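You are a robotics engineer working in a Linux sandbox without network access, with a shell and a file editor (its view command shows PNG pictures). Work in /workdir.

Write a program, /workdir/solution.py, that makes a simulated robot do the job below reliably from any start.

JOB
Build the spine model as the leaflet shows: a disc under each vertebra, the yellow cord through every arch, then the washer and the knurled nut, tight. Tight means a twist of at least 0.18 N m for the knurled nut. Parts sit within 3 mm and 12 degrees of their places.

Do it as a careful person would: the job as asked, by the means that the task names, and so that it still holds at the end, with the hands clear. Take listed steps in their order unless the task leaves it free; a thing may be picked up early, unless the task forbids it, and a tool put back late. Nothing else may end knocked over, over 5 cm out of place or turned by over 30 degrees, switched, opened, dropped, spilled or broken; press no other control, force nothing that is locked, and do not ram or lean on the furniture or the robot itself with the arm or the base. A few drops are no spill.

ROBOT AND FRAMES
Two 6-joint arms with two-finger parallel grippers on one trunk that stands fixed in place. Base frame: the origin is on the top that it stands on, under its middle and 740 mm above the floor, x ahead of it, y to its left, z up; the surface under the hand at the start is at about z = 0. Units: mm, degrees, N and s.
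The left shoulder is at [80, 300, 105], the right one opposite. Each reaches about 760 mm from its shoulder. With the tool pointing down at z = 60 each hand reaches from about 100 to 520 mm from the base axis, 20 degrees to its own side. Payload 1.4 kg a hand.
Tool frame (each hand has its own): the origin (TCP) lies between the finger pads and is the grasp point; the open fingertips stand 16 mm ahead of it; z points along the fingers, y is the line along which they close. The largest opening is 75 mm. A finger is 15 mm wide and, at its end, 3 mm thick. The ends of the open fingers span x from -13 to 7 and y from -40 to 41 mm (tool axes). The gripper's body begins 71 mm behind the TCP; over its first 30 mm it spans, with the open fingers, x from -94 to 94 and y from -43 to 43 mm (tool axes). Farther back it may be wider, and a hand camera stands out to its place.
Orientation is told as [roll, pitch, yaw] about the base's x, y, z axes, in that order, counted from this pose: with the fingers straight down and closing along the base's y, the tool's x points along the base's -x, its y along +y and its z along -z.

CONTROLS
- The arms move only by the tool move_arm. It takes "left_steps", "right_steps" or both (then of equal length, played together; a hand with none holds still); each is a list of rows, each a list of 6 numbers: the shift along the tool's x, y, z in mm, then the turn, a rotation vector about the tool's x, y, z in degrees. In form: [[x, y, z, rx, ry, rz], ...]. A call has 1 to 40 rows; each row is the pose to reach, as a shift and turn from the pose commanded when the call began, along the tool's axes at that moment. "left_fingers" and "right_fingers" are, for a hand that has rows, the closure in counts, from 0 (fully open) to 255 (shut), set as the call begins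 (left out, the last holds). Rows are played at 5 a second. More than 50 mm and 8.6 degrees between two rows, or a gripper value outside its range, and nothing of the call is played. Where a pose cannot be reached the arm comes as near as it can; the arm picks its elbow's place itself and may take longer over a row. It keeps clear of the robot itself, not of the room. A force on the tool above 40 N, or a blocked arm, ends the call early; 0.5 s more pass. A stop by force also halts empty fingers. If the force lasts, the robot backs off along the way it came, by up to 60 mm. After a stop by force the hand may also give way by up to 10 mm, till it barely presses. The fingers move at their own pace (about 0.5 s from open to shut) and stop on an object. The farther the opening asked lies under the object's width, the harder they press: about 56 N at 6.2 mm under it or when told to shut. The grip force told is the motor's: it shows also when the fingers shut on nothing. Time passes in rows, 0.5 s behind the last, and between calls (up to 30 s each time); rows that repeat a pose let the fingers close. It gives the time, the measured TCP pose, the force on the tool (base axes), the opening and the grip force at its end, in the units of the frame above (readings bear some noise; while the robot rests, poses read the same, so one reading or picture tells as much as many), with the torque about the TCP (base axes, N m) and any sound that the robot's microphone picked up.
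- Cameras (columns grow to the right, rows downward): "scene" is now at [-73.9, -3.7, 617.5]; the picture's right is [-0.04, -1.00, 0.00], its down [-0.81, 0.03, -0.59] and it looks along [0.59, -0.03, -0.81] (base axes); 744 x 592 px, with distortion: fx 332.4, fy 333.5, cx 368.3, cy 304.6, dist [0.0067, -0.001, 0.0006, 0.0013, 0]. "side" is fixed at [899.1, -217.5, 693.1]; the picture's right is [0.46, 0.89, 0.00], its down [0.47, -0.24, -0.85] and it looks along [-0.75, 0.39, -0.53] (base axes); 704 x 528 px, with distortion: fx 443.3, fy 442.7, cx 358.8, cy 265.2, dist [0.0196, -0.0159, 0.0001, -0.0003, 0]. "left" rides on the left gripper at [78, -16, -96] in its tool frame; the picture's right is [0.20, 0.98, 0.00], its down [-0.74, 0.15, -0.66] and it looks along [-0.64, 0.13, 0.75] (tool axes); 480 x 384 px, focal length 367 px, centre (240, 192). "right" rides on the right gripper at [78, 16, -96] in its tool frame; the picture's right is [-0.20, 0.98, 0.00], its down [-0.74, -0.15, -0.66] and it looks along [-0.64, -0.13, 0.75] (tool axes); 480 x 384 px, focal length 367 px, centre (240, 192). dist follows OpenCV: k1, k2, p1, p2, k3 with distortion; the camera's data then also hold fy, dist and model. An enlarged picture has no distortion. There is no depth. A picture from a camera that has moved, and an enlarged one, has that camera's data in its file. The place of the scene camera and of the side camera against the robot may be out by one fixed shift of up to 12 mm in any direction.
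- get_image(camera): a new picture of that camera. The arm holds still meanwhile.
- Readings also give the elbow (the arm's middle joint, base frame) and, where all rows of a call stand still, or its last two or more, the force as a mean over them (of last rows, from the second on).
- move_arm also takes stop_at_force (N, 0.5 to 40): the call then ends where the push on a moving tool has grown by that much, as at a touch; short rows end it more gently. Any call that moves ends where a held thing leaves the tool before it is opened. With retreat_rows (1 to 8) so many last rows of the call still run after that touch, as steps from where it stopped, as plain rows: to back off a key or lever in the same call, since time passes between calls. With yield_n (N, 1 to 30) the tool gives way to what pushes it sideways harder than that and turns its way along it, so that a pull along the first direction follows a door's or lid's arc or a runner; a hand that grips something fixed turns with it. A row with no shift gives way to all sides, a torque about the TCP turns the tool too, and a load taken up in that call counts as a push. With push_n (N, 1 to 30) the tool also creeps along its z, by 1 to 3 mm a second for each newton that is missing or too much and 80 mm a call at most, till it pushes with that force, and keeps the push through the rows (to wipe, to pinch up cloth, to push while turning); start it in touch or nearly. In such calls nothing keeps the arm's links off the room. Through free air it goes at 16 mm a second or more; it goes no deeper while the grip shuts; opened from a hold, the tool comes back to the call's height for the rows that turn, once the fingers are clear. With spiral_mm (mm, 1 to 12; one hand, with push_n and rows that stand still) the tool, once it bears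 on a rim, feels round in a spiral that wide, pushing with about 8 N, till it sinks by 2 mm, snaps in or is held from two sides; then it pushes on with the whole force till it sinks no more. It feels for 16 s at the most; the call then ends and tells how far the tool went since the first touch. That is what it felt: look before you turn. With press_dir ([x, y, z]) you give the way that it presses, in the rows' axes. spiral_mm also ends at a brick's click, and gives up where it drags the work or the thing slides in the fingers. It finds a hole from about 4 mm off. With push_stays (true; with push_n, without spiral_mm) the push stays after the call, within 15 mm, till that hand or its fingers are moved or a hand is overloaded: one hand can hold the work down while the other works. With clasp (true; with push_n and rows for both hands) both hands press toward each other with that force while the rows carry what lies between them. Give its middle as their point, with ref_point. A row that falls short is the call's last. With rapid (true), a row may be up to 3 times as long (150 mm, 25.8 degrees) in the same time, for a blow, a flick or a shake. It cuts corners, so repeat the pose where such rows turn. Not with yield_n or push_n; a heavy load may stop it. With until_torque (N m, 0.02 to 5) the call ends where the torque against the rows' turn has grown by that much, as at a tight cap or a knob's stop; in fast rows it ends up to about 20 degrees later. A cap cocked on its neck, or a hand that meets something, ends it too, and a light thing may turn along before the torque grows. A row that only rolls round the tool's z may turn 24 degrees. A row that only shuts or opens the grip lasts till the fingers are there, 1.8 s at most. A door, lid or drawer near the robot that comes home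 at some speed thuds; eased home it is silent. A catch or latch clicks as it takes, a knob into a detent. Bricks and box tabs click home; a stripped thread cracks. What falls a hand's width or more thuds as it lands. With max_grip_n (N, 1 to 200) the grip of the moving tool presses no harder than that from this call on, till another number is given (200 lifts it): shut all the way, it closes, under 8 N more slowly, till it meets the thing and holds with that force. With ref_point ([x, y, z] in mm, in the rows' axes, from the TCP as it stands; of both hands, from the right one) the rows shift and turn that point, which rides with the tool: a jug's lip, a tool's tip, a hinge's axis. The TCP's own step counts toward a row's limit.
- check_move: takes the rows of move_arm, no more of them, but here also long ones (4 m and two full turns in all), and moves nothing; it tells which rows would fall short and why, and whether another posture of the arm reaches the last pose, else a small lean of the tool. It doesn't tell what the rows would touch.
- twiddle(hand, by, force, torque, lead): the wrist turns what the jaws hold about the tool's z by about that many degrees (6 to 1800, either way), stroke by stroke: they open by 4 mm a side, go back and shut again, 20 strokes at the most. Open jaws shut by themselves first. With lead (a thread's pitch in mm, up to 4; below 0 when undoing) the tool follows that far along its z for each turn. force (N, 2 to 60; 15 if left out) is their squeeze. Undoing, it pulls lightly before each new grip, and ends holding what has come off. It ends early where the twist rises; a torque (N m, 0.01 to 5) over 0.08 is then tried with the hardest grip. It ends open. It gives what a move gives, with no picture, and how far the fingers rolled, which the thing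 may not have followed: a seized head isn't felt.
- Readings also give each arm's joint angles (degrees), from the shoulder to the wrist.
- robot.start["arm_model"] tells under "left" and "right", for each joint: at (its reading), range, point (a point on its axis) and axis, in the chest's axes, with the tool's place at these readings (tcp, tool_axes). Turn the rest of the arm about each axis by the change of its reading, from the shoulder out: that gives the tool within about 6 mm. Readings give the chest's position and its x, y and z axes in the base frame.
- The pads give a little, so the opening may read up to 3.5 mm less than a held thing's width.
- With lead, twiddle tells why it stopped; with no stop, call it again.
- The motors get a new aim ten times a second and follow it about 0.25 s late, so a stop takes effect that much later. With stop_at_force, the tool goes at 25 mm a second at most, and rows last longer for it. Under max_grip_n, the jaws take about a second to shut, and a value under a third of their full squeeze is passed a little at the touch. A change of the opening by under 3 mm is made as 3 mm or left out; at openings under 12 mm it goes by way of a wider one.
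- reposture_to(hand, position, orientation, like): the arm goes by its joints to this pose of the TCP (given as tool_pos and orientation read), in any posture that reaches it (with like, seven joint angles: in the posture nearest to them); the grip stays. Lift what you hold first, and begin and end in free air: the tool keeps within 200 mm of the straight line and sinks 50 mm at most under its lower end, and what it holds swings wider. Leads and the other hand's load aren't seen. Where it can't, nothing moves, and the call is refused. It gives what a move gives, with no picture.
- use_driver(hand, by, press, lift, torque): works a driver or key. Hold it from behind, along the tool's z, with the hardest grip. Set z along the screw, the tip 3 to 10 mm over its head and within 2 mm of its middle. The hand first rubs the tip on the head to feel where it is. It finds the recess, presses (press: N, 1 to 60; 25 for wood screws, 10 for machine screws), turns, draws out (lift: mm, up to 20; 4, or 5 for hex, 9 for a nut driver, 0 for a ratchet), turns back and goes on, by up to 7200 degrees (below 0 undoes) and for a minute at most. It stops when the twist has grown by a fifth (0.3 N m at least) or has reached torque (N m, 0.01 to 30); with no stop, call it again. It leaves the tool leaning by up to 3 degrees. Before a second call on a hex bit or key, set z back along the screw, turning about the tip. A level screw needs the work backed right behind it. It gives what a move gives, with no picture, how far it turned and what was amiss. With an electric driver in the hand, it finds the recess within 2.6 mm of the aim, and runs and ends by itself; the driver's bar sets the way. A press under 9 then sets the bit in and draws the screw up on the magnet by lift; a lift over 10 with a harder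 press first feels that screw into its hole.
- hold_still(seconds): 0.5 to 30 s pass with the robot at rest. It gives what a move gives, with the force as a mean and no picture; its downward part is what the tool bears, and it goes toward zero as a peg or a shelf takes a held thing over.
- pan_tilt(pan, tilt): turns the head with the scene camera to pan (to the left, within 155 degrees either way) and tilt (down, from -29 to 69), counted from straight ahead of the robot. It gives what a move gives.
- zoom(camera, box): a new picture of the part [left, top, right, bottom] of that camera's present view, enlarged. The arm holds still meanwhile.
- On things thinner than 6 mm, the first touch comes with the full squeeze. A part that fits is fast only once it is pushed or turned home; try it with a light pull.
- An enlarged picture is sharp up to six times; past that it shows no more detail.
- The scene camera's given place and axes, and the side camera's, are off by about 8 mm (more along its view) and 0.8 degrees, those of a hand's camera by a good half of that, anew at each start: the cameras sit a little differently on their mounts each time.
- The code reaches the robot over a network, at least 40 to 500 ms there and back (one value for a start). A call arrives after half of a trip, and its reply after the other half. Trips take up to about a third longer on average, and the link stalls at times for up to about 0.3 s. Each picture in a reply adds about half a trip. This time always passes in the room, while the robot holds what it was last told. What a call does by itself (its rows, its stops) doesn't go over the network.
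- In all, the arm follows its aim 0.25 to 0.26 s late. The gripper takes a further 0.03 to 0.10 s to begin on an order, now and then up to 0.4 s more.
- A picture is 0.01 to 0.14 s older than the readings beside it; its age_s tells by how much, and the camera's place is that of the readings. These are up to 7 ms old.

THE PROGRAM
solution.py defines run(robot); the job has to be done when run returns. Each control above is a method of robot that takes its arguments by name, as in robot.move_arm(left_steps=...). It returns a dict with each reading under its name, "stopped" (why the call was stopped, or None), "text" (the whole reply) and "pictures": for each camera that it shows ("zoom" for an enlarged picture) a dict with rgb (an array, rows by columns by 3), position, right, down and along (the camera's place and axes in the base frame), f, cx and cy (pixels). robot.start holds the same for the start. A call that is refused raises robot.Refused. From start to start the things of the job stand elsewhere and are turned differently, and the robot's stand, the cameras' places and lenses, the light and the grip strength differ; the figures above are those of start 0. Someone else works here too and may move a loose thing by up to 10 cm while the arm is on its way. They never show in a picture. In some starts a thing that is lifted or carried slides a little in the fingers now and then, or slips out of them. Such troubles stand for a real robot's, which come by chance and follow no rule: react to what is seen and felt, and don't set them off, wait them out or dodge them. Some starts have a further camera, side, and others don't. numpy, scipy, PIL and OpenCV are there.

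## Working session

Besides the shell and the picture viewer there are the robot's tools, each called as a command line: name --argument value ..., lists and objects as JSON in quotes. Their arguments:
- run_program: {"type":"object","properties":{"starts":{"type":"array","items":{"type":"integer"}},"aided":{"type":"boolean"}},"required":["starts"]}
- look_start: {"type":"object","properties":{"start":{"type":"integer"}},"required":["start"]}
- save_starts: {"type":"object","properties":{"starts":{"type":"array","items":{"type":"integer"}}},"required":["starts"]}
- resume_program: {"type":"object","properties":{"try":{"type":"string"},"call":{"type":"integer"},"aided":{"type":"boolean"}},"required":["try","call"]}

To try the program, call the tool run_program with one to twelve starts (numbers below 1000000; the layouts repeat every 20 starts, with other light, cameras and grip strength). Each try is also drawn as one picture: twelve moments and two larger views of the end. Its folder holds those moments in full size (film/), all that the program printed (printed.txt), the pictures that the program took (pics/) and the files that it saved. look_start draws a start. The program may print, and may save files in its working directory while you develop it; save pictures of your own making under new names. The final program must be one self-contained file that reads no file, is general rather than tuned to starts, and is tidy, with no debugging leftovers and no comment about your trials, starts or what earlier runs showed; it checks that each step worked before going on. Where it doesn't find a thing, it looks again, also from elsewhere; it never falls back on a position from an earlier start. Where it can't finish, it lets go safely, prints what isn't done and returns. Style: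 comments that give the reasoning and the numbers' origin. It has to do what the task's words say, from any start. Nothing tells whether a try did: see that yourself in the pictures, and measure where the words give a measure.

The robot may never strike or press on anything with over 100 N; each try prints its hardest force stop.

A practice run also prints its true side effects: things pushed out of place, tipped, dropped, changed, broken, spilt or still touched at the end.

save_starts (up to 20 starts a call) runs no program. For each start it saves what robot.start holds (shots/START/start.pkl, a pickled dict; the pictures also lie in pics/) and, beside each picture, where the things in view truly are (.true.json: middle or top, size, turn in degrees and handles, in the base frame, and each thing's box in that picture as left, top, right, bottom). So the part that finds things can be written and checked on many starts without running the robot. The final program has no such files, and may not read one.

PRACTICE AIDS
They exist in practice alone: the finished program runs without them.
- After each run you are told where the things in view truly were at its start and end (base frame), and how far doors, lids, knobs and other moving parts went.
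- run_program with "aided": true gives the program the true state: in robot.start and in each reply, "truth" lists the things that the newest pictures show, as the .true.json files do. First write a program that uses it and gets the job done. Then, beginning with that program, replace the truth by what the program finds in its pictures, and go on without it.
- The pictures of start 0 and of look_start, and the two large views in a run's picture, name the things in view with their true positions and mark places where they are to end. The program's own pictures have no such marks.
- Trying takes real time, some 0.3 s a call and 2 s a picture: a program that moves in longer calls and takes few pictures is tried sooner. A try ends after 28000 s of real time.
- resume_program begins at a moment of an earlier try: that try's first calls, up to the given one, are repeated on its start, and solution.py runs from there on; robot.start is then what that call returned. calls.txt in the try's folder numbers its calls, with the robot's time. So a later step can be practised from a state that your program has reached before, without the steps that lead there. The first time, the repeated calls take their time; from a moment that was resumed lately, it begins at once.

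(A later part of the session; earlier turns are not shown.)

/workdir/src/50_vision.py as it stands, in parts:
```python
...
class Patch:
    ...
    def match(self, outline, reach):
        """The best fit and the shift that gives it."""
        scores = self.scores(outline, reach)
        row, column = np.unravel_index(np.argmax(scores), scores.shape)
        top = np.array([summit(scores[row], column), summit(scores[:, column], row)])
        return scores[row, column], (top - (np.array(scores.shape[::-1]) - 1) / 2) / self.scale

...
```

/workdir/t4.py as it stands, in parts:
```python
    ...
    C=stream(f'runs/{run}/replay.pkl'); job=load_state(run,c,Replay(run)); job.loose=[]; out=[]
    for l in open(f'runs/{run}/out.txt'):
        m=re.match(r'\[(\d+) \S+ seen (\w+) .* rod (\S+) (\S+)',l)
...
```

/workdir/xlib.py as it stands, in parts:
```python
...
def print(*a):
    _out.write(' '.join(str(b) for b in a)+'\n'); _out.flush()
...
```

run_program --starts '[1,22,24,25,27,29,30,33,34,36]'

```text
start 1: the program ran to its end; ended at 1295 s after 803 calls; force stops 0; side effects: none; picture: runs/033_start1/film.png
truly, at the start (base frame, mm): spine stand middle [349.0, -18.0, 129.0], turned -85.0 degrees; spinal disc middle [281.0, 96.0, 14.0], turned -85.0 degrees; purple vertebra middle [477.0, -218.0, 22.0], turned -75.0 degrees; spinal disc middle [376.0, 210.0, 14.0], turned -85.0 degrees; blue vertebra middle [412.0, 108.0, 22.0], turned -95.0 degrees; spinal disc middle [452.0, 207.0, 14.0], turned -85.0 degrees; green vertebra middle [273.0, -156.0, 22.0], turned 176.0 degrees; spinal disc middle [289.0, -289.0, 14.0], turned 172.0 degrees; orange vertebra middle [248.0, 187.0, 22.0], turned 20.0 degrees; spinal disc middle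 [368.0, -249.0, 14.0], turned -85.0 degrees; red vertebra middle [420.0, -137.0, 22.0], turned -91.0 degrees; thick washer middle [475.0, 69.0, 12.0], turned -85.0 degrees; knurled nut middle [502.0, -103.0, 18.0], turned -77.0 degrees; muscle stimulator middle [375.0, -382.0, 59.0], turned 5.0 degrees; blue shorts middle [517.0, 439.0, 33.0], its own corners (two of the hem, then the upper outer ends) [[568.0, 435.0, 1.0], [551.0, 553.0, 1.0], [442.0, 556.0, 5.0], [430.0, 405.0, 3.0]], the middle of its top edge [491.0, 515.0, 1.0], 19% lying open; green lead middle [513.0, -458.0, 13.0]
truly, at the end (base frame, mm): spine stand middle [349.0, -18.0, 129.0], turned -85.0 degrees; spinal disc middle [337.0, -20.0, 138.0], turned -58.0 degrees; purple vertebra middle [364.0, -17.0, 91.0], turned -86.0 degrees; spinal disc middle [337.0, -19.0, 107.0], turned -132.0 degrees; blue vertebra middle [363.0, -15.0, 122.0], turned -82.0 degrees; spinal disc middle [338.0, -19.0, 168.0], turned -102.0 degrees; green vertebra middle [364.0, -18.0, 153.0], turned -86.0 degrees; spinal disc middle [348.0, -169.0, 14.0], turned -151.0 degrees; orange vertebra middle [364.0, -18.0, 184.0], turned -87.0 degrees; spinal disc middle [337.0, -19.0, 76.0], turned -89.0 degrees; red vertebra middle [420.0, -137.0, 22.0], turned -91.0 degrees; thick washer middle [475.0, 69.0, 12.0], turned -85.0 degrees; knurled nut middle [503.0, -104.0, 18.0], turned -77.0 degrees; green plug middle [285.0, -479.0, 17.0], turned 96.0 degrees; yellow plug middle [288.0, -510.0, 17.0], turned 96.0 degrees; black plug middle [291.0, -541.0, 17.0], turned 99.0 degrees
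Not done: the disc does not sit right in the fingers. Still to go on: disc, red vertebra, washer, nut; the nut is not tight.

start 22: the program ran to its end; ended at 872 s after 604 calls; force stops 1, the hardest at 40 N; side effects: sp washer on the floor; picture: runs/033_start22/film.png
truly, at the start (base frame, mm): spine stand middle [315.0, 14.0, 129.0], turned -88.0 degrees; spinal disc middle [253.0, 131.0, 14.0], turned -88.0 degrees; purple vertebra middle [433.0, -192.0, 22.0], turned -78.0 degrees; spinal disc middle [353.0, 241.0, 14.0], turned -88.0 degrees; blue vertebra middle [384.0, 137.0, 22.0], turned -98.0 degrees; spinal disc middle [469.0, 290.0, 13.0], turned 131.0 degrees; green vertebra middle [270.0, -128.0, 22.0], turned -83.0 degrees; spinal disc middle [233.0, -225.0, 14.0], turned -88.0 degrees; orange vertebra middle [267.0, 243.0, 22.0], turned 178.0 degrees; spinal disc middle [293.0, -222.0, 14.0], turned 1.0 degrees; red vertebra middle [380.0, -108.0, 22.0], turned -94.0 degrees; thick washer middle [467.0, 180.0, 12.0], turned -17.0 degrees; knurled nut middle [482.0, -32.0, 18.0], turned -76.0 degrees; muscle stimulator middle [324.0, -351.0, 59.0], turned 2.0 degrees; electrotherapy board middle [457.0, -436.0, 5.0], turned 2.0 degrees; suction unit middle [583.0, -340.0, 59.0], turned 2.0 degrees
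truly, at the end (base frame, mm): spine stand middle [315.0, 14.0, 129.0], turned -88.0 degrees; spinal disc middle [302.0, 13.0, 107.0], turned -62.0 degrees; purple vertebra middle [330.0, 13.0, 91.0], turned -90.0 degrees; spinal disc middle [303.0, 13.0, 168.0], turned -106.0 degrees; blue vertebra middle [329.0, 13.0, 122.0], turned -91.0 degrees; spinal disc middle [303.0, 13.0, 199.0], turned 28.0 degrees; green vertebra middle [330.0, 14.0, 153.0], turned -89.0 degrees; spinal disc middle [303.0, 12.0, 76.0], turned -26.0 degrees; orange vertebra middle [330.0, 14.0, 184.0], turned -89.0 degrees; spinal disc middle [303.0, 13.0, 138.0], turned 32.0 degrees; red vertebra middle [329.0, 15.0, 215.0], turned -88.0 degrees; knurled nut middle [482.0, -32.0, 18.0], turned -76.0 degrees; yellow plug middle [230.0, -475.0, 17.0], turned 93.0 degrees; black plug middle [231.0, -505.0, 17.0], turned 96.0 degrees; green plug middle [229.0, -444.0, 17.0], turned 93.0 degrees; red plug middle [233.0, -536.0, 17.0], turned 93.0 degrees
Not done: the nut is not where it was. Still to go on: washer, nut; the nut is not tight.

start 24: the program ran to its end; ended at 1184 s after 660 calls; force stops 0; side effects: none; picture: runs/033_start24/film.png
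truly, at the start (base frame, mm): spine stand middle [266.0, 10.0, 129.0], turned 97.0 degrees; spinal disc middle [258.0, 130.0, 14.0], turned 72.0 degrees; purple vertebra middle [456.0, -201.0, 22.0], turned -79.0 degrees; spinal disc middle [375.0, 265.0, 14.0], turned 116.0 degrees; blue vertebra middle [418.0, 129.0, 22.0], turned -99.0 degrees; spinal disc middle [454.0, 248.0, 14.0], turned -89.0 degrees; green vertebra middle [247.0, -144.0, 21.0], turned 90.0 degrees; spinal disc middle [255.0, -228.0, 14.0], turned -89.0 degrees; orange vertebra middle [274.0, 260.0, 22.0], turned 1.0 degrees; spinal disc middle [345.0, -224.0, 14.0], turned -89.0 degrees; red vertebra middle [405.0, -116.0, 22.0], turned -95.0 degrees; thick washer middle [477.0, 84.0, 12.0], turned -89.0 degrees; knurled nut middle [507.0, -43.0, 18.0], turned -146.0 degrees; muscle stimulator middle [341.0, -357.0, 59.0], turned 1.0 degrees; green lead middle [472.0, -444.0, 13.0]; electrotherapy board middle [472.0, -446.0, 5.0], turned 1.0 degrees
truly, at the end (base frame, mm): spine stand middle [266.0, 8.0, 129.0], turned 97.0 degrees; spinal disc middle [279.0, 10.0, 107.0], turned 114.0 degrees; purple vertebra middle [252.0, 8.0, 91.0], turned 94.0 degrees; spinal disc middle [279.0, 10.0, 169.0], turned 129.0 degrees; blue vertebra middle [252.0, 9.0, 122.0], turned 93.0 degrees; spinal disc middle [279.0, 10.0, 200.0], turned -107.0 degrees; green vertebra middle [252.0, 8.0, 153.0], turned 94.0 degrees; spinal disc middle [277.0, 10.0, 76.0], turned -22.0 degrees; orange vertebra middle [252.0, 9.0, 184.0], turned 92.0 degrees; red vertebra middle [252.0, 9.0, 215.0], turned 92.0 degrees; thick washer middle [279.0, 10.0, 229.0], turned -141.0 degrees; knurled nut middle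 [278.0, 10.0, 238.0], turned -172.0 degrees; yellow plug middle [244.0, -477.0, 17.0], turned 91.0 degrees; black plug middle [244.0, -508.0, 17.0], turned 94.0 degrees; green plug middle [243.0, -446.0, 17.0], turned 91.0 degrees; red plug middle [244.0, -539.0, 17.0], turned 91.0 degrees

start 25: the program ran to its end; ended at 1241 s after 702 calls; force stops 0; side effects: none; picture: runs/033_start25/film.png
truly, at the start (base frame, mm): spine stand middle [279.0, 3.0, 129.0], turned -90.0 degrees; spinal disc middle [222.0, 123.0, 14.0], turned -90.0 degrees; purple vertebra middle [398.0, -231.0, 22.0], turned 80.0 degrees; spinal disc middle [327.0, 228.0, 14.0], turned -90.0 degrees; blue vertebra middle [353.0, 124.0, 22.0], turned -100.0 degrees; spinal disc middle [396.0, 254.0, 14.0], turned -44.0 degrees; green vertebra middle [229.0, -136.0, 22.0], turned -85.0 degrees; spinal disc middle [210.0, -238.0, 14.0], turned -106.0 degrees; orange vertebra middle [228.0, 212.0, 22.0], turned -98.0 degrees; spinal disc middle [277.0, -229.0, 14.0], turned -90.0 degrees; red vertebra middle [339.0, -121.0, 22.0], turned -96.0 degrees; thick washer middle [412.0, 78.0, 12.0], turned -90.0 degrees; knurled nut middle [439.0, -109.0, 18.0], turned -96.0 degrees; muscle stimulator middle [289.0, -390.0, 59.0], turned 1.0 degrees; blue shorts middle [491.0, 418.0, 33.0], its own corners (two of the hem, then the upper outer ends) [[542.0, 410.0, 1.0], [534.0, 530.0, 1.0], [425.0, 541.0, 5.0], [402.0, 391.0, 3.0]], the middle of its top edge [472.0, 496.0, 1.0], 19% lying open; suction unit middle [549.0, -386.0, 59.0], turned 1.0 degrees
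truly, at the end (base frame, mm): spine stand middle [279.0, 3.0, 129.0], turned -90.0 degrees; spinal disc middle [267.0, 4.0, 107.0], turned -47.0 degrees; purple vertebra middle [293.0, 3.0, 91.0], turned -91.0 degrees; spinal disc middle [267.0, 3.0, 168.0], turned -108.0 degrees; blue vertebra middle [293.0, 5.0, 122.0], turned -88.0 degrees; spinal disc middle [267.0, 3.0, 199.0], turned -61.0 degrees; green vertebra middle [294.0, 3.0, 153.0], turned -90.0 degrees; spinal disc middle [267.0, 3.0, 76.0], turned -27.0 degrees; orange vertebra middle [294.0, 3.0, 184.0], turned -91.0 degrees; spinal disc middle [267.0, 3.0, 138.0], turned -27.0 degrees; red vertebra middle [294.0, 3.0, 215.0], turned -91.0 degrees; thick washer middle [431.0, 42.0, 22.0], turned 1.0 degrees; knurled nut middle [299.0, 171.0, 18.0], turned 158.0 degrees; green plug middle [192.0, -480.0, 17.0], turned 91.0 degrees; muscle stimulator middle [289.0, -390.0, 59.0], turned 1.0 degrees; green lead middle [420.0, -476.0, 13.0]
Not done: the washer is not where it was. Still to go on: washer, nut; the nut is not tight.

start 27: the program ran to its end; ended at 1772 s after 1250 calls; force stops 0; side effects: none; picture: runs/033_start27/film.png
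truly, at the start (base frame, mm): spine stand middle [323.0, 6.0, 129.0], turned -89.0 degrees; spinal disc middle [264.0, 125.0, 14.0], turned -89.0 degrees; purple vertebra middle [436.0, -202.0, 22.0], turned -79.0 degrees; spinal disc middle [367.0, 232.0, 14.0], turned -89.0 degrees; blue vertebra middle [395.0, 128.0, 22.0], turned -99.0 degrees; spinal disc middle [496.0, 272.0, 11.0], turned 47.0 degrees; green vertebra middle [275.0, -134.0, 22.0], turned -84.0 degrees; spinal disc middle [247.0, -261.0, 14.0], turned 175.0 degrees; orange vertebra middle [268.0, 214.0, 22.0], turned -97.0 degrees; spinal disc middle [326.0, -255.0, 14.0], turned 58.0 degrees; red vertebra middle [385.0, -117.0, 22.0], turned -95.0 degrees; thick washer middle [485.0, 199.0, 12.0], turned 174.0 degrees; knurled nut middle [467.0, 0.0, 18.0], turned 130.0 degrees; muscle stimulator middle [327.0, -372.0, 59.0], turned 1.0 degrees; green lead middle [459.0, -456.0, 13.0]; blue shorts middle [522.0, 438.0, 33.0], its own corners (two of the hem, then the upper outer ends) [[573.0, 431.0, 1.0], [564.0, 550.0, 1.0], [455.0, 560.0, 5.0], [433.0, 410.0, 3.0]], the middle of its top edge [502.0, 516.0, 1.0], 19% lying open
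truly, at the end (base frame, mm): spine stand middle [325.0, 7.0, 129.0], turned -89.0 degrees; spinal disc middle [314.0, 7.0, 76.0], turned -59.0 degrees; purple vertebra middle [340.0, 9.0, 91.0], turned -85.0 degrees; spinal disc middle [313.0, 6.0, 138.0], turned -137.0 degrees; blue vertebra middle [340.0, 5.0, 122.0], turned -91.0 degrees; spinal disc middle [314.0, 6.0, 107.0], turned -34.0 degrees; green vertebra middle [340.0, 7.0, 153.0], turned -88.0 degrees; spinal disc middle [313.0, 6.0, 169.0], turned -128.0 degrees; orange vertebra middle [340.0, 6.0, 184.0], turned -89.0 degrees; spinal disc middle [313.0, 6.0, 200.0], turned 143.0 degrees; red vertebra middle [340.0, 7.0, 215.0], turned -88.0 degrees; thick washer middle [313.0, 6.0, 229.0], turned 120.0 degrees; knurled nut middle [313.0, 6.0, 238.0], turned 64.0 degrees; yellow plug middle [231.0, -493.0, 17.0], turned 92.0 degrees; green plug middle [230.0, -462.0, 17.0], turned 92.0 degrees; black plug middle [232.0, -524.0, 17.0], turned 95.0 degrees

start 29: the program ran to its end; ended at 3297 s after 2370 calls; force stops 0; side effects: none; picture: runs/033_start29/film.png
truly, at the start (base frame, mm): spine stand middle [317.0, -2.0, 129.0], turned -86.0 degrees; spinal disc middle [261.0, 96.0, 14.0], turned 180.0 degrees; purple vertebra middle [441.0, -204.0, 22.0], turned -76.0 degrees; spinal disc middle [345.0, 269.0, 14.0], turned 85.0 degrees; blue vertebra middle [383.0, 123.0, 22.0], turned -96.0 degrees; spinal disc middle [544.0, 287.0, 4.0], turned 119.0 degrees; green vertebra middle [277.0, -145.0, 22.0], turned -81.0 degrees; spinal disc middle [242.0, -243.0, 14.0], turned -86.0 degrees; orange vertebra middle [254.0, 265.0, 22.0], turned 1.0 degrees;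 spinal disc middle [316.0, -251.0, 14.0], turned -103.0 degrees; red vertebra middle [386.0, -122.0, 22.0], turned -92.0 degrees; thick washer middle [445.0, 82.0, 12.0], turned -86.0 degrees; knurled nut middle [453.0, 21.0, 18.0], turned -61.0 degrees; muscle stimulator middle [337.0, -365.0, 59.0], turned 3.0 degrees; green lead middle [472.0, -446.0, 13.0]; electrotherapy board middle [472.0, -448.0, 5.0], turned 3.0 degrees
truly, at the end (base frame, mm): spine stand middle [313.0, -5.0, 129.0], turned -86.0 degrees; spinal disc middle [301.0, -6.0, 76.0], turned -148.0 degrees; purple vertebra middle [328.0, -3.0, 91.0], turned -84.0 degrees; spinal disc middle [301.0, -6.0, 107.0], turned 71.0 degrees; blue vertebra middle [327.0, -4.0, 122.0], turned -86.0 degrees; spinal disc middle [301.0, -7.0, 200.0], turned 75.0 degrees; green vertebra middle [327.0, -5.0, 153.0], turned -86.0 degrees; spinal disc middle [300.0, -7.0, 169.0], turned -34.0 degrees; orange vertebra middle [327.0, -6.0, 184.0], turned -87.0 degrees; spinal disc middle [301.0, -6.0, 138.0], turned -23.0 degrees; red vertebra middle [327.0, -5.0, 215.0], turned -87.0 degrees; thick washer middle [301.0, -7.0, 229.0], turned 155.0 degrees; knurled nut middle [301.0, -6.0, 238.0], turned -170.0 degrees; yellow plug middle [245.0, -489.0, 17.0], turned 93.0 degrees; black plug middle [246.0, -520.0, 17.0], turned 97.0 degrees; green plug middle [243.0, -458.0, 17.0], turned 93.0 degrees

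start 30: the program ran to its end; ended at 956 s after 599 calls; force stops 1, the hardest at 42 N; side effects: sp washer is still touched; picture: runs/033_start30/film.png
truly, at the start (base frame, mm): spine stand middle [330.0, -18.0, 129.0], turned -93.0 degrees; spinal disc middle [291.0, 115.0, 14.0], turned -76.0 degrees; purple vertebra middle [427.0, -234.0, 22.0], turned -83.0 degrees; spinal disc middle [393.0, 222.0, 14.0], turned -131.0 degrees; blue vertebra middle [412.0, 98.0, 22.0], turned -103.0 degrees; spinal disc middle [488.0, 207.0, 14.0], turned -158.0 degrees; green vertebra middle [272.0, -154.0, 22.0], turned -88.0 degrees; spinal disc middle [252.0, -250.0, 14.0], turned -161.0 degrees; orange vertebra middle [259.0, 249.0, 24.0], turned 173.0 degrees; spinal disc middle [328.0, -286.0, 14.0], turned -70.0 degrees; red vertebra middle [383.0, -146.0, 22.0], turned -99.0 degrees; thick washer middle [554.0, 217.0, 2.0], turned 56.0 degrees; knurled nut middle [487.0, -77.0, 18.0], turned -70.0 degrees; muscle stimulator middle [302.0, -382.0, 59.0], turned -3.0 degrees; suction unit middle [562.0, -397.0, 59.0], turned -3.0 degrees; electrotherapy board middle [427.0, -479.0, 5.0], turned -3.0 degrees
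truly, at the end (base frame, mm): spine stand middle [331.0, -18.0, 129.0], turned -93.0 degrees; spinal disc middle [319.0, -17.0, 107.0], turned -82.0 degrees; purple vertebra middle [345.0, -18.0, 91.0], turned -92.0 degrees; spinal disc middle [319.0, -18.0, 138.0], turned 158.0 degrees; blue vertebra middle [345.0, -20.0, 122.0], turned -97.0 degrees; spinal disc middle [318.0, -17.0, 168.0], turned 158.0 degrees; green vertebra middle [345.0, -20.0, 153.0], turned -96.0 degrees; spinal disc middle [319.0, -17.0, 76.0], turned -97.0 degrees; orange vertebra middle [345.0, -19.0, 184.0], turned -92.0 degrees; spinal disc middle [319.0, -17.0, 199.0], turned 25.0 degrees; red vertebra middle [346.0, -19.0, 215.0], turned -93.0 degrees; thick washer middle [179.0, 512.0, 243.0], turned -97.0 degrees; knurled nut middle [487.0, -77.0, 18.0], turned -70.0 degrees; muscle stimulator middle [302.0, -382.0, 59.0], turned -3.0 degrees; green plug middle [199.0, -464.0, 17.0], turned 87.0 degrees; yellow plug middle [197.0, -495.0, 17.0], turned 87.0 degrees
Not done: the washer does not sit right in the fingers. Still to go on: washer, nut; the nut is not tight.

start 33: the program ran to its end; ended at 2556 s after 1945 calls; force stops 1, the hardest at 41 N; side effects: none; picture: runs/033_start33/film.png
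truly, at the start (base frame, mm): spine stand middle [345.0, 12.0, 129.0], turned -89.0 degrees; spinal disc middle [270.0, 113.0, 14.0], turned -82.0 degrees; purple vertebra middle [458.0, -196.0, 22.0], turned -79.0 degrees; spinal disc middle [367.0, 285.0, 13.0], turned 69.0 degrees; blue vertebra middle [417.0, 134.0, 22.0], turned -99.0 degrees; spinal disc middle [624.0, 286.0, 4.0], turned 112.0 degrees; green vertebra middle [297.0, -128.0, 22.0], turned -84.0 degrees; spinal disc middle [286.0, -225.0, 14.0], turned -21.0 degrees; orange vertebra middle [269.0, 253.0, 22.0], turned -147.0 degrees; spinal disc middle [361.0, -256.0, 14.0], turned 76.0 degrees; red vertebra middle [407.0, -112.0, 22.0], turned -95.0 degrees; thick washer middle [477.0, 89.0, 12.0], turned -89.0 degrees; knurled nut middle [500.0, -60.0, 18.0], turned 157.0 degrees; muscle stimulator middle [344.0, -353.0, 59.0], turned 1.0 degrees; green lead middle [476.0, -439.0, 13.0]; electrotherapy board middle [476.0, -441.0, 5.0], turned 1.0 degrees
truly, at the end (base frame, mm): spine stand middle [350.0, 18.0, 129.0], turned -81.0 degrees; spinal disc middle [338.0, 15.0, 107.0], turned -44.0 degrees; purple vertebra middle [365.0, 17.0, 91.0], turned -88.0 degrees; spinal disc middle [338.0, 15.0, 138.0], turned 60.0 degrees; blue vertebra middle [364.0, 20.0, 122.0], turned -81.0 degrees; spinal disc middle [337.0, 15.0, 200.0], turned 79.0 degrees; green vertebra middle [364.0, 19.0, 153.0], turned -83.0 degrees; spinal disc middle [339.0, 16.0, 76.0], turned 37.0 degrees; orange vertebra middle [364.0, 18.0, 184.0], turned -84.0 degrees; spinal disc middle [337.0, 15.0, 169.0], turned -168.0 degrees; red vertebra middle [364.0, 18.0, 215.0], turned -85.0 degrees; thick washer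 middle [337.0, 16.0, 229.0], turned -131.0 degrees; knurled nut middle [338.0, 16.0, 238.0], turned 93.0 degrees; black plug middle [248.0, -505.0, 17.0], turned 95.0 degrees; yellow plug middle [248.0, -474.0, 17.0], turned 91.0 degrees; red plug middle [249.0, -536.0, 17.0], turned 92.0 degrees

start 34: the program ran to its end; ended at 1546 s after 869 calls; force stops 0; side effects: none; picture: runs/033_start34/film.png
truly, at the start (base frame, mm): spine stand middle [316.0, 11.0, 129.0], turned -90.0 degrees; spinal disc middle [265.0, 157.0, 14.0], turned 108.0 degrees; purple vertebra middle [425.0, -199.0, 22.0], turned -80.0 degrees; spinal disc middle [354.0, 272.0, 14.0], turned -48.0 degrees; blue vertebra middle [390.0, 132.0, 22.0], turned -100.0 degrees; spinal disc middle [448.0, 249.0, 14.0], turned -122.0 degrees; green vertebra middle [265.0, -128.0, 22.0], turned -85.0 degrees; spinal disc middle [219.0, -236.0, 14.0], turned 170.0 degrees; orange vertebra middle [246.0, 298.0, 17.0], turned -54.0 degrees; spinal disc middle [313.0, -221.0, 14.0], turned -90.0 degrees; red vertebra middle [375.0, -114.0, 22.0], turned -96.0 degrees; thick washer middle [496.0, 283.0, 2.0], turned 77.0 degrees; knurled nut middle [474.0, 12.0, 18.0], turned -23.0 degrees; muscle stimulator middle [308.0, -354.0, 59.0], turned 0.0 degrees; green lead middle [438.0, -442.0, 13.0]; electrotherapy board middle [438.0, -444.0, 5.0], turned 0.0 degrees
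truly, at the end (base frame, mm): spine stand middle [316.0, 11.0, 129.0], turned -90.0 degrees; spinal disc middle [304.0, 11.0, 107.0], turned 117.0 degrees; purple vertebra middle [330.0, 9.0, 91.0], turned -94.0 degrees; spinal disc middle [355.0, 272.0, 14.0], turned -48.0 degrees; blue vertebra middle [330.0, 11.0, 122.0], turned -90.0 degrees; spinal disc middle [304.0, 12.0, 138.0], turned -163.0 degrees; green vertebra middle [331.0, 11.0, 153.0], turned -91.0 degrees; spinal disc middle [303.0, 11.0, 76.0], turned -128.0 degrees; orange vertebra middle [331.0, 11.0, 184.0], turned -92.0 degrees; spinal disc middle [303.0, 11.0, 168.0], turned -84.0 degrees; red vertebra middle [375.0, -114.0, 22.0], turned -96.0 degrees; thick washer middle [332.0, 132.0, 12.0], turned -54.0 degrees; knurled nut middle [474.0, 12.0, 18.0], turned -23.0 degrees; black plug middle [209.0, -503.0, 17.0], turned 94.0 degrees; yellow plug middle [209.0, -473.0, 17.0], turned 90.0 degrees; red plug middle [209.0, -535.0, 17.0], turned 90.0 degrees
Not done: the disc does not come to lie within reach. Still to go on: disc, red vertebra, washer, nut; the nut is not tight.

start 36: the program ran to its end; ended at 2486 s after 1507 calls; force stops 0; side effects: none; picture: runs/033_start36/film.png
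truly, at the start (base frame, mm): spine stand middle [353.0, -27.0, 129.0], turned -94.0 degrees; spinal disc middle [283.0, 90.0, 14.0], turned 156.0 degrees; purple vertebra middle [448.0, -244.0, 22.0], turned -84.0 degrees; spinal disc middle [416.0, 195.0, 14.0], turned -94.0 degrees; blue vertebra middle [435.0, 88.0, 22.0], turned -104.0 degrees; spinal disc middle [499.0, 198.0, 14.0], turned -160.0 degrees; green vertebra middle [293.0, -163.0, 22.0], turned -89.0 degrees; spinal disc middle [270.0, -283.0, 14.0], turned 177.0 degrees; orange vertebra middle [317.0, 185.0, 22.0], turned -102.0 degrees; spinal disc middle [335.0, -258.0, 14.0], turned -94.0 degrees; red vertebra middle [404.0, -155.0, 22.0], turned -100.0 degrees; thick washer middle [582.0, 203.0, 2.0], turned -99.0 degrees; knurled nut middle [477.0, -68.0, 18.0], turned 76.0 degrees; muscle stimulator middle [318.0, -375.0, 59.0], turned -4.0 degrees; suction unit middle [577.0, -395.0, 59.0], turned -4.0 degrees; electrotherapy board middle [441.0, -475.0, 5.0], turned -4.0 degrees
truly, at the end (base frame, mm): spine stand middle [357.0, -23.0, 129.0], turned -89.0 degrees; spinal disc middle [346.0, -23.0, 76.0], turned 166.0 degrees; purple vertebra middle [372.0, -23.0, 91.0], turned -89.0 degrees; spinal disc middle [344.0, -23.0, 138.0], turned -107.0 degrees; blue vertebra middle [371.0, -23.0, 122.0], turned -89.0 degrees; spinal disc middle [344.0, -24.0, 169.0], turned -165.0 degrees; green vertebra middle [372.0, -23.0, 153.0], turned -90.0 degrees; spinal disc middle [345.0, -23.0, 200.0], turned -84.0 degrees; orange vertebra middle [372.0, -24.0, 184.0], turned -91.0 degrees; spinal disc middle [345.0, -23.0, 107.0], turned -37.0 degrees; red vertebra middle [371.0, -24.0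, 215.0], turned -92.0 degrees; thick washer middle [345.0, -23.0, 229.0], turned -171.0 degrees; knurled nut middle [345.0, -23.0, 238.0], turned 24.0 degrees; yellow plug middle [210.0, -486.0, 17.0], turned 86.0 degrees; black plug middle [208.0, -517.0, 17.0], turned 90.0 degrees; red plug middle [206.0, -548.0, 17.0], turned 86.0 degrees
```

```bash
cd /workdir; sort -k2 -n /tmp/mem.txt | tail -1; awk 'NR%12==1' /tmp/mem.txt | tr '\n' ';'; stat -c '%w %y %n' runs/033_start*/out.txt | awk '{print substr($2,1,8),substr($5,1,8),$7}'; cat > sm.py <<'E'
"""sm.py RUNPREFIX : one line per run, a token per part"""
import sys,re,glob
for d in sorted(glob.glob(f'runs/{sys.argv[1]}*'),key=lambda d:int(d.split('start')[1])):
    out=[];it=0;lo=9;rod=9;strokes=0
    for l in open(d+'/out.txt'):
        m=re.match(r'\[(\d+) (\d+)s\] (\S+) ?(.*)',l)
        if not m: continue
        n,t,tag,rest=m.groups(); w=rest.replace(' vertebra','').split()
        if tag=='fetch': out.append(f'|{w[0][:3]}.{w[1][0]}'); it=0; lo=9
        elif tag in('stage','shift'): out.append(f'{tag}:{w[0][:3]}')
        elif tag=='seen': lo=min(lo,float(w[1]))
        elif tag=='beside': it+=1
        elif tag=='seated': out.append(f'{it}x{lo*100:.0f}s{float(w[1])*100:.0f}'); it=0; lo=9
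        elif tag in('TROUBLE','UNSURE','GAVE','Traceback'): out.append(f'<{n} {tag if tag!="TROUBLE" else ""}{re.sub(r"^the (.. )?|vertebra |the ","",rest)[:int(sys.argv[2]) if len(sys.argv)>2 else 24]}>')
        elif tag=='swing': out.append(f'[{n} {t}s swing {"".join(w)}]')
        elif tag=='stroke': strokes+=1; last=w
        elif tag=='cpu': out.append((f'{strokes} strokes, twist {last[-1]} ' if strokes else '')+f'end {t}s cpu {float(w[0]):.0f}')
    print(d[5:],' '.join(out),'\n')
E
python3 sm.py 033
```

```text
02:44:57 1943 0.31
02:27:56 301 1.32;02:33:57 1841 2.16;02:39:57 1913 0.79;02:45:57 1902 0.64;02:51:57 1705 0.52;02:57:58 1562 0.43;03:03:58 1302 0.18;03:09:58 1245 0.11;03:15:58 1115 0.07;03:21:58 1108 0.00;03:27:58 1104 0.00;03:33:59 1106 0.03;03:39:59 1106 0.00;03:45:59 1103 0.00;03:51:59 1102 0.02;03:57:59 1103 0.00;04:03:59 1103 0.01;04:09:59 1104 0.00;04:16:00 942 0.04;04:22:00 925 0.00;04:28:00 925 0.00;04:34:00 924 0.00;04:40:00 923 0.01;04:46:00 923 0.00;04:52:01 921 0.03;04:58:01 921 0.00;05:04:01 920 0.00;05:10:01 920 0.02;05:16:01 921 0.02;05:22:01 921 0.00;05:28:02 922 0.01;05:34:02 788 0.03;05:40:02 776 0.00;05:46:02 774 0.00;05:52:02 774 0.00;05:58:02 773 0.00;06:04:03 773 0.00;06:10:03 774 0.00;06:16:03 774 0.00;06:22:03 775 0.00;06:28:03 775 0.00;06:34:03 776 0.02;06:40:03 776 0.07;06:46:03 778 0.04;06:52:04 777 0.00;06:58:04 777 0.00;07:04:04 777 0.01;07:10:04 777 0.01;07:16:04 777 0.00;07:22:04 777 0.00;07:28:04 777 0.00;07:34:04 777 0.00;07:40:05 777 0.00;07:46:05 778 0.00;07:52:05 778 0.00;07:58:05 778 0.05;08:04:05 778 0.07;08:10:05 778 0.00;08:16:05 779 0.05;08:22:06 634 0.01;08:28:06 633 0.10;08:34:06 631 0.04;08:40:06 631 0.06;08:46:07 631 0.02;08:52:07 495 0.00;08:58:07 475 0.00;09:04:07 476 0.00;09:10:07 472 0.00;09:16:07 474 0.02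;09:22:08 475 0.01;09:28:08 475 0.06;09:34:08 475 0.02;09:40:08 337 0.01;02:28:37 02:59:31 runs/033_start1/out.txt
02:28:55 02:50:34 runs/033_start22/out.txt
02:28:37 04:14:46 runs/033_start24/out.txt
02:28:37 02:58:18 runs/033_start25/out.txt
02:28:37 05:31:56 runs/033_start27/out.txt
02:29:08 09:39:29 runs/033_start29/out.txt
02:28:53 02:52:50 runs/033_start30/out.txt
02:29:10 08:51:29 runs/033_start33/out.txt
02:28:55 03:12:47 runs/033_start34/out.txt
02:28:55 08:16:21 runs/033_start36/out.txt
033_start1 |dis.r <87 disc does not sit right > <95 disc does not sit right > |dis.l <146 disc catches on its way > <174 disc does not come over > |dis.l <214 disc catches on its way > <237 disc catches on its way > |dis.r <270 disc does not sit right > 6x25s61 |pur.r 3x36s57 |dis.l 2x53s61 |blu.r <387 blue catches on its way > 8x47s58 |dis.l 4x47s67 stage:gre |gre.l 3x50s58 |dis.l 4x50s64 stage:ora |ora.l <558 orange catches on its wa> <588 orange catches on its wa> |ora.l 5x53s63 |dis.r <654 disc does not sit right > <667 disc does not sit right > |dis.r <697 disc does not sit right > <708 disc does not sit right > |dis.r <741 disc does not sit right > <752 disc does not sit right > |dis.r <785 disc does not sit right > <795 disc does not sit right > <795 GAVEUP disc does not sit rig> end 1295s cpu 105 

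033_start22 |dis.r 7x44s56 |pur.r 3x50s48 |dis.l 2x55s62 |blu.l 7x54s57 |dis.r 6x48s57 |gre.l 6x53s58 |dis.l 3x54s63 stage:ora |ora.l <356 orange catches on its wa> 5x56s61 |dis.l <404 disc catches on its way > 7x43s64 |red.r 4x55s57 |was.l <488 washer catches on its wa> <506 washer does not sit righ> <511 left arm stopped: stoppe> <520 washer does not sit righ> <523 left arm stopped: stoppe> <557 no washer is to be seen> shift:nut <589 nut is not where it was> shift:nut <601 nut is not where it was> <601 GAVEUP nut is not where it w> end 872s cpu 107 

033_start24 |dis.r 4x39s47 stage:pur |pur.r 2x46s36 0x900s39 0x900s41 |dis.l 2x40s62 stage:blu |blu.l <209 blue catches on its way > 6x55s58 |dis.r 6x39s53 |gre.r 2x51s42 |dis.l 5x29s54 stage:ora |ora.l 3x54s51 |dis.l 4x51s67 stage:red |red.l 6x50s47 |was.l 2x48s46 |nut.r 4x54s61 [534 823s swing right[118.24][-9.76]] 19 strokes, twist 0.30 end 1184s cpu 87 

033_start25 |dis.r 4x48s54 stage:pur |pur.l 3x51s57 |dis.l 5x54s60 |blu.l 3x57s48 |dis.r 4x48s60 |gre.l 4x54s53 |dis.l 3x48s66 stage:ora |ora.l <337 orange catches on its wa> <364 orange catches on its wa> |ora.l 4x54s62 |dis.l 6x47s62 |red.r 5x51s56 |was.l <495 left arm stopped: stoppe> shift:nut shift:nut shift:nut shift:nut <571 washer does not come to > stage:was <593 washer is not where it w> shift:nut <615 nut is not where it was> stage:was <636 washer is not where it w> shift:was <657 washer is not where it w> stage:was <678 washer is not where it w> stage:was <699 washer is not where it w> <699 GAVEUP washer is not where i> end 1240s cpu 131 

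033_start27 |dis.l 3x48s52 |pur.r 3x41s36 0x900s39 0x900s36 <141 UNSUREpurple vertebra> |dis.l <176 disc does not come over > <204 disc does not come over > |dis.r <254 disc does not come over > <282 disc does not come over > |dis.l <325 disc catches on its way > 8x54s55 stage:blu |blu.l 4x55s52 |dis.l 2x57s63 |gre.r <431 right arm stopped: stopp> |gre.r 6x43s60 |dis.r 3x36s62 stage:ora |ora.l <553 orange catches on its wa> <579 orange catches on its wa> |ora.l 4x59s57 |dis.r 4x44s63 |red.r 2x50s60 |was.l <721 washer does not come ove> 13x28s52 |nut.l <785 nut does not come over r> 9x33s66 [816 1087s swing left[13.96][-114.04]] 18 strokes, twist 0.29 end 1772s cpu 115 

033_start29 |dis.r <72 disc is not where it was> |dis.l 3x52s55 |pur.r 5x45s54 |dis.l <173 disc catches on its way > <190 disc catches on its way > |dis.l <233 disc catches on its way > <256 disc catches on its way > |dis.l 2x53s58 |blu.l 3x55s58 |dis.r <355 disc catches on its way > 9x41s56 stage:gre |gre.r 4x43s57 |dis.r <463 disc catches on its way > <491 disc does not come over > |dis.r 4x52s61 stage:ora |ora.l <585 orange catches on its wa> <600 orange catches on its wa> |ora.l <649 orange catches on its wa> <677 orange does not come ove> |ora.l 4x57s53 shift:dis |dis.l <762 disc catches on its way > <791 disc catches on its way > |dis.l <829 disc catches on its way > 6x52s62 |red.r 4x51s60 |was.l <922 washer does not sit righ> <931 washer does not sit righ> <935 left arm cannot reach al> <938 left arm stopped: stoppe> stage:was |was.r 4x38s49 |nut.l 6x40s48 [1055 1478s swing left[14.79][-113.21]] <2220 nut does not get tight> [2243 2987s swing left[14.79][-113.21]] 29 strokes, twist 0.30 end 3297s cpu 147 

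033_start30 |dis.r 3x40s58 |pur.r 3x42s58 |dis.l 3x48s62 |blu.l 5x56s58 |dis.l 3x52s69 |gre.l 2x53s54 |dis.l 2x54s71 stage:ora |ora.l 4x58s53 |dis.r <361 disc catches on its way > 9x38s57 |red.r 3x55s60 |was.l <426 fingers did not close on> |was.l <455 washer does not sit righ> <471 washer does not sit righ> |was.l <499 washer does not sit righ> <505 washer does not sit righ> |was.l <530 left arm stopped: stoppe> |was.l <553 washer does not sit righ> |was.l <592 washer does not sit righ> <592 GAVEUP washer does not sit r> end 956s cpu 89 

033_start33 |dis.r 5x38s53 |pur.r <140 purple catches on its wa> 9x44s38 0x900s38 0x900s44 |dis.l 2x58s62 |blu.l <218 blue catches on its way > 8x54s51 |dis.l <253 fingers did not close on> |dis.l 5x59s68 |gre.r 4x51s50 |dis.r <358 disc catches on its way > 6x38s62 |ora.l 3x53s61 shift:dis |dis.l 2x59s66 |red.r 3x53s58 |was.l <491 washer does not sit righ> <519 washer does not come ove> |was.l <548 washer does not sit righ> <576 washer does not come ove> |was.l 3x27s48 |nut.r 5x57s68 [668 901s swing left[17.81][-110.19]] <1833 nut does not get tight> [1856 2318s swing left[18.75][-109.25]] 27 strokes, twist 0.28 end 2556s cpu 108 

033_start34 |dis.r 3x49s60 |pur.r 2x45s48 |dis.r <159 disc does not come over > <177 disc catches on its way > |dis.l 3x60s64 |blu.l 3x61s60 |dis.l 2x55s69 |gre.r 4x45s62 |dis.r 4x44s61 stage:ora |ora.l <384 orange catches on its wa> 10x58s55 shift:was shift:was shift:was shift:was <473 disc does not come to li> shift:was shift:was shift:was shift:was <539 disc does not come to li> shift:was shift:was shift:was shift:was <602 disc does not come to li> shift:was shift:was shift:was shift:was <668 disc does not come to li> shift:was shift:was shift:was shift:was <731 disc does not come to li> shift:was shift:was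 shift:was shift:was <794 disc does not come to li> shift:was <804 washer is not where it w> shift:was shift:was shift:was shift:was <868 disc does not come to li> <868 GAVEUP disc does not come to> end 1546s cpu 121 

033_start36 |dis.l 3x47s52 |pur.r 2x44s61 |dis.r <157 disc does not come over > 12x42s65 |blu.l <212 blue catches on its way > 6x55s60 |dis.l <256 disc catches on its way > 7x49s66 |gre.l <285 green is not where it wa> |gre.r <306 rod is not where it was> 3x41s58 |dis.l 3x53s67 stage:ora |ora.l <400 orange catches on its wa> 6x57s57 |dis.r 4x46s63 |red.r <487 red does not come over r> 10x48s61 |was.l <517 fingers did not close on> stage:was |was.l 2x53s47 |nut.r 4x42s69 [609 1051s swing left[15.95][-112.05]] 19 strokes, twist 0.28 end 2485s cpu 100 
```

```bash
cd /workdir; for r in runs/02[0-9]_* runs/03[01]_*; do echo $r $(( $(stat -c %Y $r/out.txt) - $(stat -c %W $r/out.txt) ))s $(grep -o '^\[[0-9]* [0-9]*s\]' $r/out.txt | sed -n '2p;$p' | tr '\n' ' ') $(grep -o '^\[[0-9]* [0-9]*s\] [a-zA-Z]*' $r/out.txt | awk '{print $3}' | sort | uniq -c | sort -rn | grep -v trim | head -4 | awk '{print $2":"$1}'); done; for s in 24 36; do ./o 033_start$s | sed -n '/steady/,$p' | sed -e 's/  */ /g' | cut -c1-200; done
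```

```text
runs/020_start3 225s [449 774s] [461 786s] reply:5 down:3 turn:2 cpu:1
runs/021_start3 66s [459 779s] [465 786s] checkpoint:2 wait:1 open:1 down:1
runs/022_start3 786s [466 791s] [526 915s] turn:8 reply:8 grip:8 az:5
runs/023_start3 1211s [529 925s] [550 985s] checkpoint:6 turn:4 the:1 stop:1
runs/024_start3 639s [553 987s] [564 997s] to:6 :6 cpu:1 checkpoint:1
runs/025_start3 952s [566 1003s] [611 1126s] checkpoint:10 turn:8 the:1 stop:1
runs/026_start3 945s [614 1133s] [655 1174s] :14 to:13 free:6 checkpoint:3
runs/027_start3 501s [631 1161s] [673 1225s] open:5 grip:5 checkpoint:5 T:5
runs/028_start3 896s [648 1182s] [744 1282s] :17 to:15 grip:1 cpu:1
runs/029_start3 124s [646 1184s] [667 1210s] F:4 checkpoint:2 touch:1 free:1
runs/030_start3 382s [669 1213s] [695 1242s] ref:16 to:4 :4 checkpoint:2
runs/031_start3 1748s [674 1218s] [835 1398s] to:30 open:3 grip:3 cpu:1
[530 818s] steady left [298.97 69.38 37.91] [ 0. -0.74 -0.67] [-2.38 1.47 1.56] 0.88 [0.5, -0.5, 14.0]
[534 823s] checkpoint
[534 823s] swing right [118.24] [-9.76]
[539 829s] nut 0.79 [0.07 1.88 2.1 ] washer 0.16 1.59
[541 832s] nut 0.65 [-0.47 -1.28 -0.77] washer 0.04 3.06
[543 838s] nut 0.70 [-2.22 0.4 -1.26] washer 0.33 6.92
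[546 848s] stroke 2182.33 127.93 25.60 True 0
[550 863s] stroke 2054.40 128.14 25.60 True 0
[554 878s] stroke 1926.26 128.29 25.70 True 0
[558 893s] stroke 1797.98 128.24 25.60 True 0
[562 908s] stroke 1669.74 128.09 25.60 True 0
[566 925s] stroke 1541.65 128.34 25.70 True 0
[570 941s] stroke 1413.31 128.00 25.60 True 0
[574 958s] stroke 1285.31 128.03 25.70 True 0
[578 973s] stroke 1157.28 128.03 25.70 True 0
[582 988s] stroke 1029.25 128.03 25.70 True 0
[586 1004s] stroke 901.22 128.07 25.70 True 0
[590 1020s] stroke 773.16 127.93 25.60 True 0
[594 1035s] stroke 645.23 128.34 25.60 True 0
[598 1051s] stroke 516.89 128.37 25.60 True 0
[602 1066s] stroke 388.51 128.24 25.70 True 0
[606 1085s] stroke 260.27 128.05 25.70 True 0
[610 1102s] stroke 132.22 127.66 27.40 True 0
[614 1118s] stroke 4.56 128.02 27.40 True 0
[652 1165s] tighten 0.02 [0. 0.04 0.14 0.18 0.2 0.27 0.33] 25.20 50.80
[652 1165s] stroke -123.46 43.68 25.20 False 0.30
[655 1168s] nut 0.53 [4.21 0.82 3.2 ] washer 0.15 7.23
[660 1184s] cpu 87.09
[605 1046s] steady right [321.28 -76.37 37.91] [ 0.42 0.62 -0.67] [ 0.11 -1.4 0.56] 1.52 [-0.5, -0.9, 12.3]
[609 1051s] checkpoint
[609 1051s] swing left [15.95] [-112.05]
[614 1059s] nut 0.64 [ 2.94 -3.13 0.71] washer 0.38 3.52
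[616 1063s] nut 0.63 [-3.18 -1.49 -0.44] washer 0.34 6.79
[618 1069s] nut 0.63 [2.11 3.83 1.16] washer 0.28 2.60
[621 1080s] stroke 1268.03 128.10 25.70 True 0
[625 1098s] stroke 1139.93 127.85 25.60 True 0
[629 1115s] stroke 1012.08 128.45 25.70 True 0
[633 1132s] stroke 883.63 128.17 25.90 True 0
[637 1148s] stroke 755.46 128.40 26.60 True 0
[641 1165s] stroke 627.05 128.23 26.80 True 0
[645 1181s] stroke 498.82 128.15 27.50 True 0
[649 1197s] stroke 370.67 127.90 27.20 True 0
[653 1214s] stroke 242.77 128.02 25.60 True 0
[657 1230s] stroke 114.75 128.12 25.60 True 0
[760 1380s] tighten 0.02 [ 0. -0.01 -0.01 -0. -0.02 0. -0.01 -0.05 -0.06 -0.05 -0.05 -0.04 -0.06 -0.04 -0.01 -0.04 -0.02 0.01 -0.01 -0.01] 25.00 47.80
[760 1380s] stroke -13.37 121.78 25.00 True 0.00
[863 1531s] tighten 0.04 [ 0. 0.01 -0.05 0.02 -0.01 -0. -0.01 -0.04 -0.04 -0.04 -0.08 -0.07 -0.06 -0.06 -0.05 -0.05 -0.01 -0.02 -0.04 -0. ] 26.60 56.30
[863 1531s] stroke -135.15 120.99 26.60 True 0.01
[966 1681s] tighten 0.04 [ 0. -0.04 -0.03 -0.02 -0.01 -0.03 -0.05 -0.04 -0.07 -0.06 -0.08 -0.08 -0.07 -0.07 -0.08 -0.05 -0.05 -0.07 -0.04 -0.02] 25.00 56.30
[966 1681s] stroke -256.14 121.15 25.00 True 0.00
[1069 1832s] tighten 0.04 [ 0. -0. 0.01 -0.01 -0.02 -0.02 -0.03 -0.03 -0.06 -0.06 -0.06 -0.04 -0.05 -0.05 -0.03 -0.05 -0.02 -0.04 -0.02 -0.03] 26.60 56.40
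[1069 1832s] stroke -377.29 121.26 26.60 True 0.00
[1172 1982s] tighten 0.04 [ 0. -0.05 -0.06 -0.03 -0.01 -0.03 -0.02 -0.04 -0.03 -0.04 -0.07 -0.07 -0.08 -0.07 -0.07 -0.07 -0.06 -0.04 -0.05 -0.03] 25.00 55.80
[1172 1982s] stroke -498.55 121.28 25.00 True 0.00
[1275 2133s] tighten 0.02 [ 0. -0.03 -0.03 0.02 0. 0. -0.02 -0.04 -0.03 -0.03 -0.02 -0.03 -0.05 -0.05 -0.05 -0.04 -0.04 -0.04 -0.04 -0.02] 26.80 55.90
[1275 2133s] stroke -619.82 120.83 26.80 True 0.01
[1378 2283s] tighten 0.01 [ 0. 0.05 0.03 0.02 0.03 0. 0.02 0.02 -0. -0.03 -0.03 -0.02 -0.01 -0.03 -0.04 -0.01 -0.03 -0.02 -0.03 0.01] 25.00 55.80
[1378 2283s] stroke -740.65 121.30 25.00 True 0.04
[1481 2434s] tighten 0.03 [ 0. 0.04 0.04 0. 0.01 0.01 -0. -0. -0.02 -0.03 -0.07 -0.04 -0.03 0.01 0.02 0.04 0.14 0.22 0.13 0.04] 26.60 56.40
[1481 2434s] stroke -861.95 120.80 26.60 False 0.18
[1499 2464s] tighten 0.02 [0. 0.29 0.27] 25.60 55.60
[1499 2464s] stroke -982.75 18.07 25.60 False 0.28
[1502 2469s] nut 0.53 [ 4.99 0.61 -3.53] washer 0.32 3.42
[1507 2485s] cpu 99.74
```

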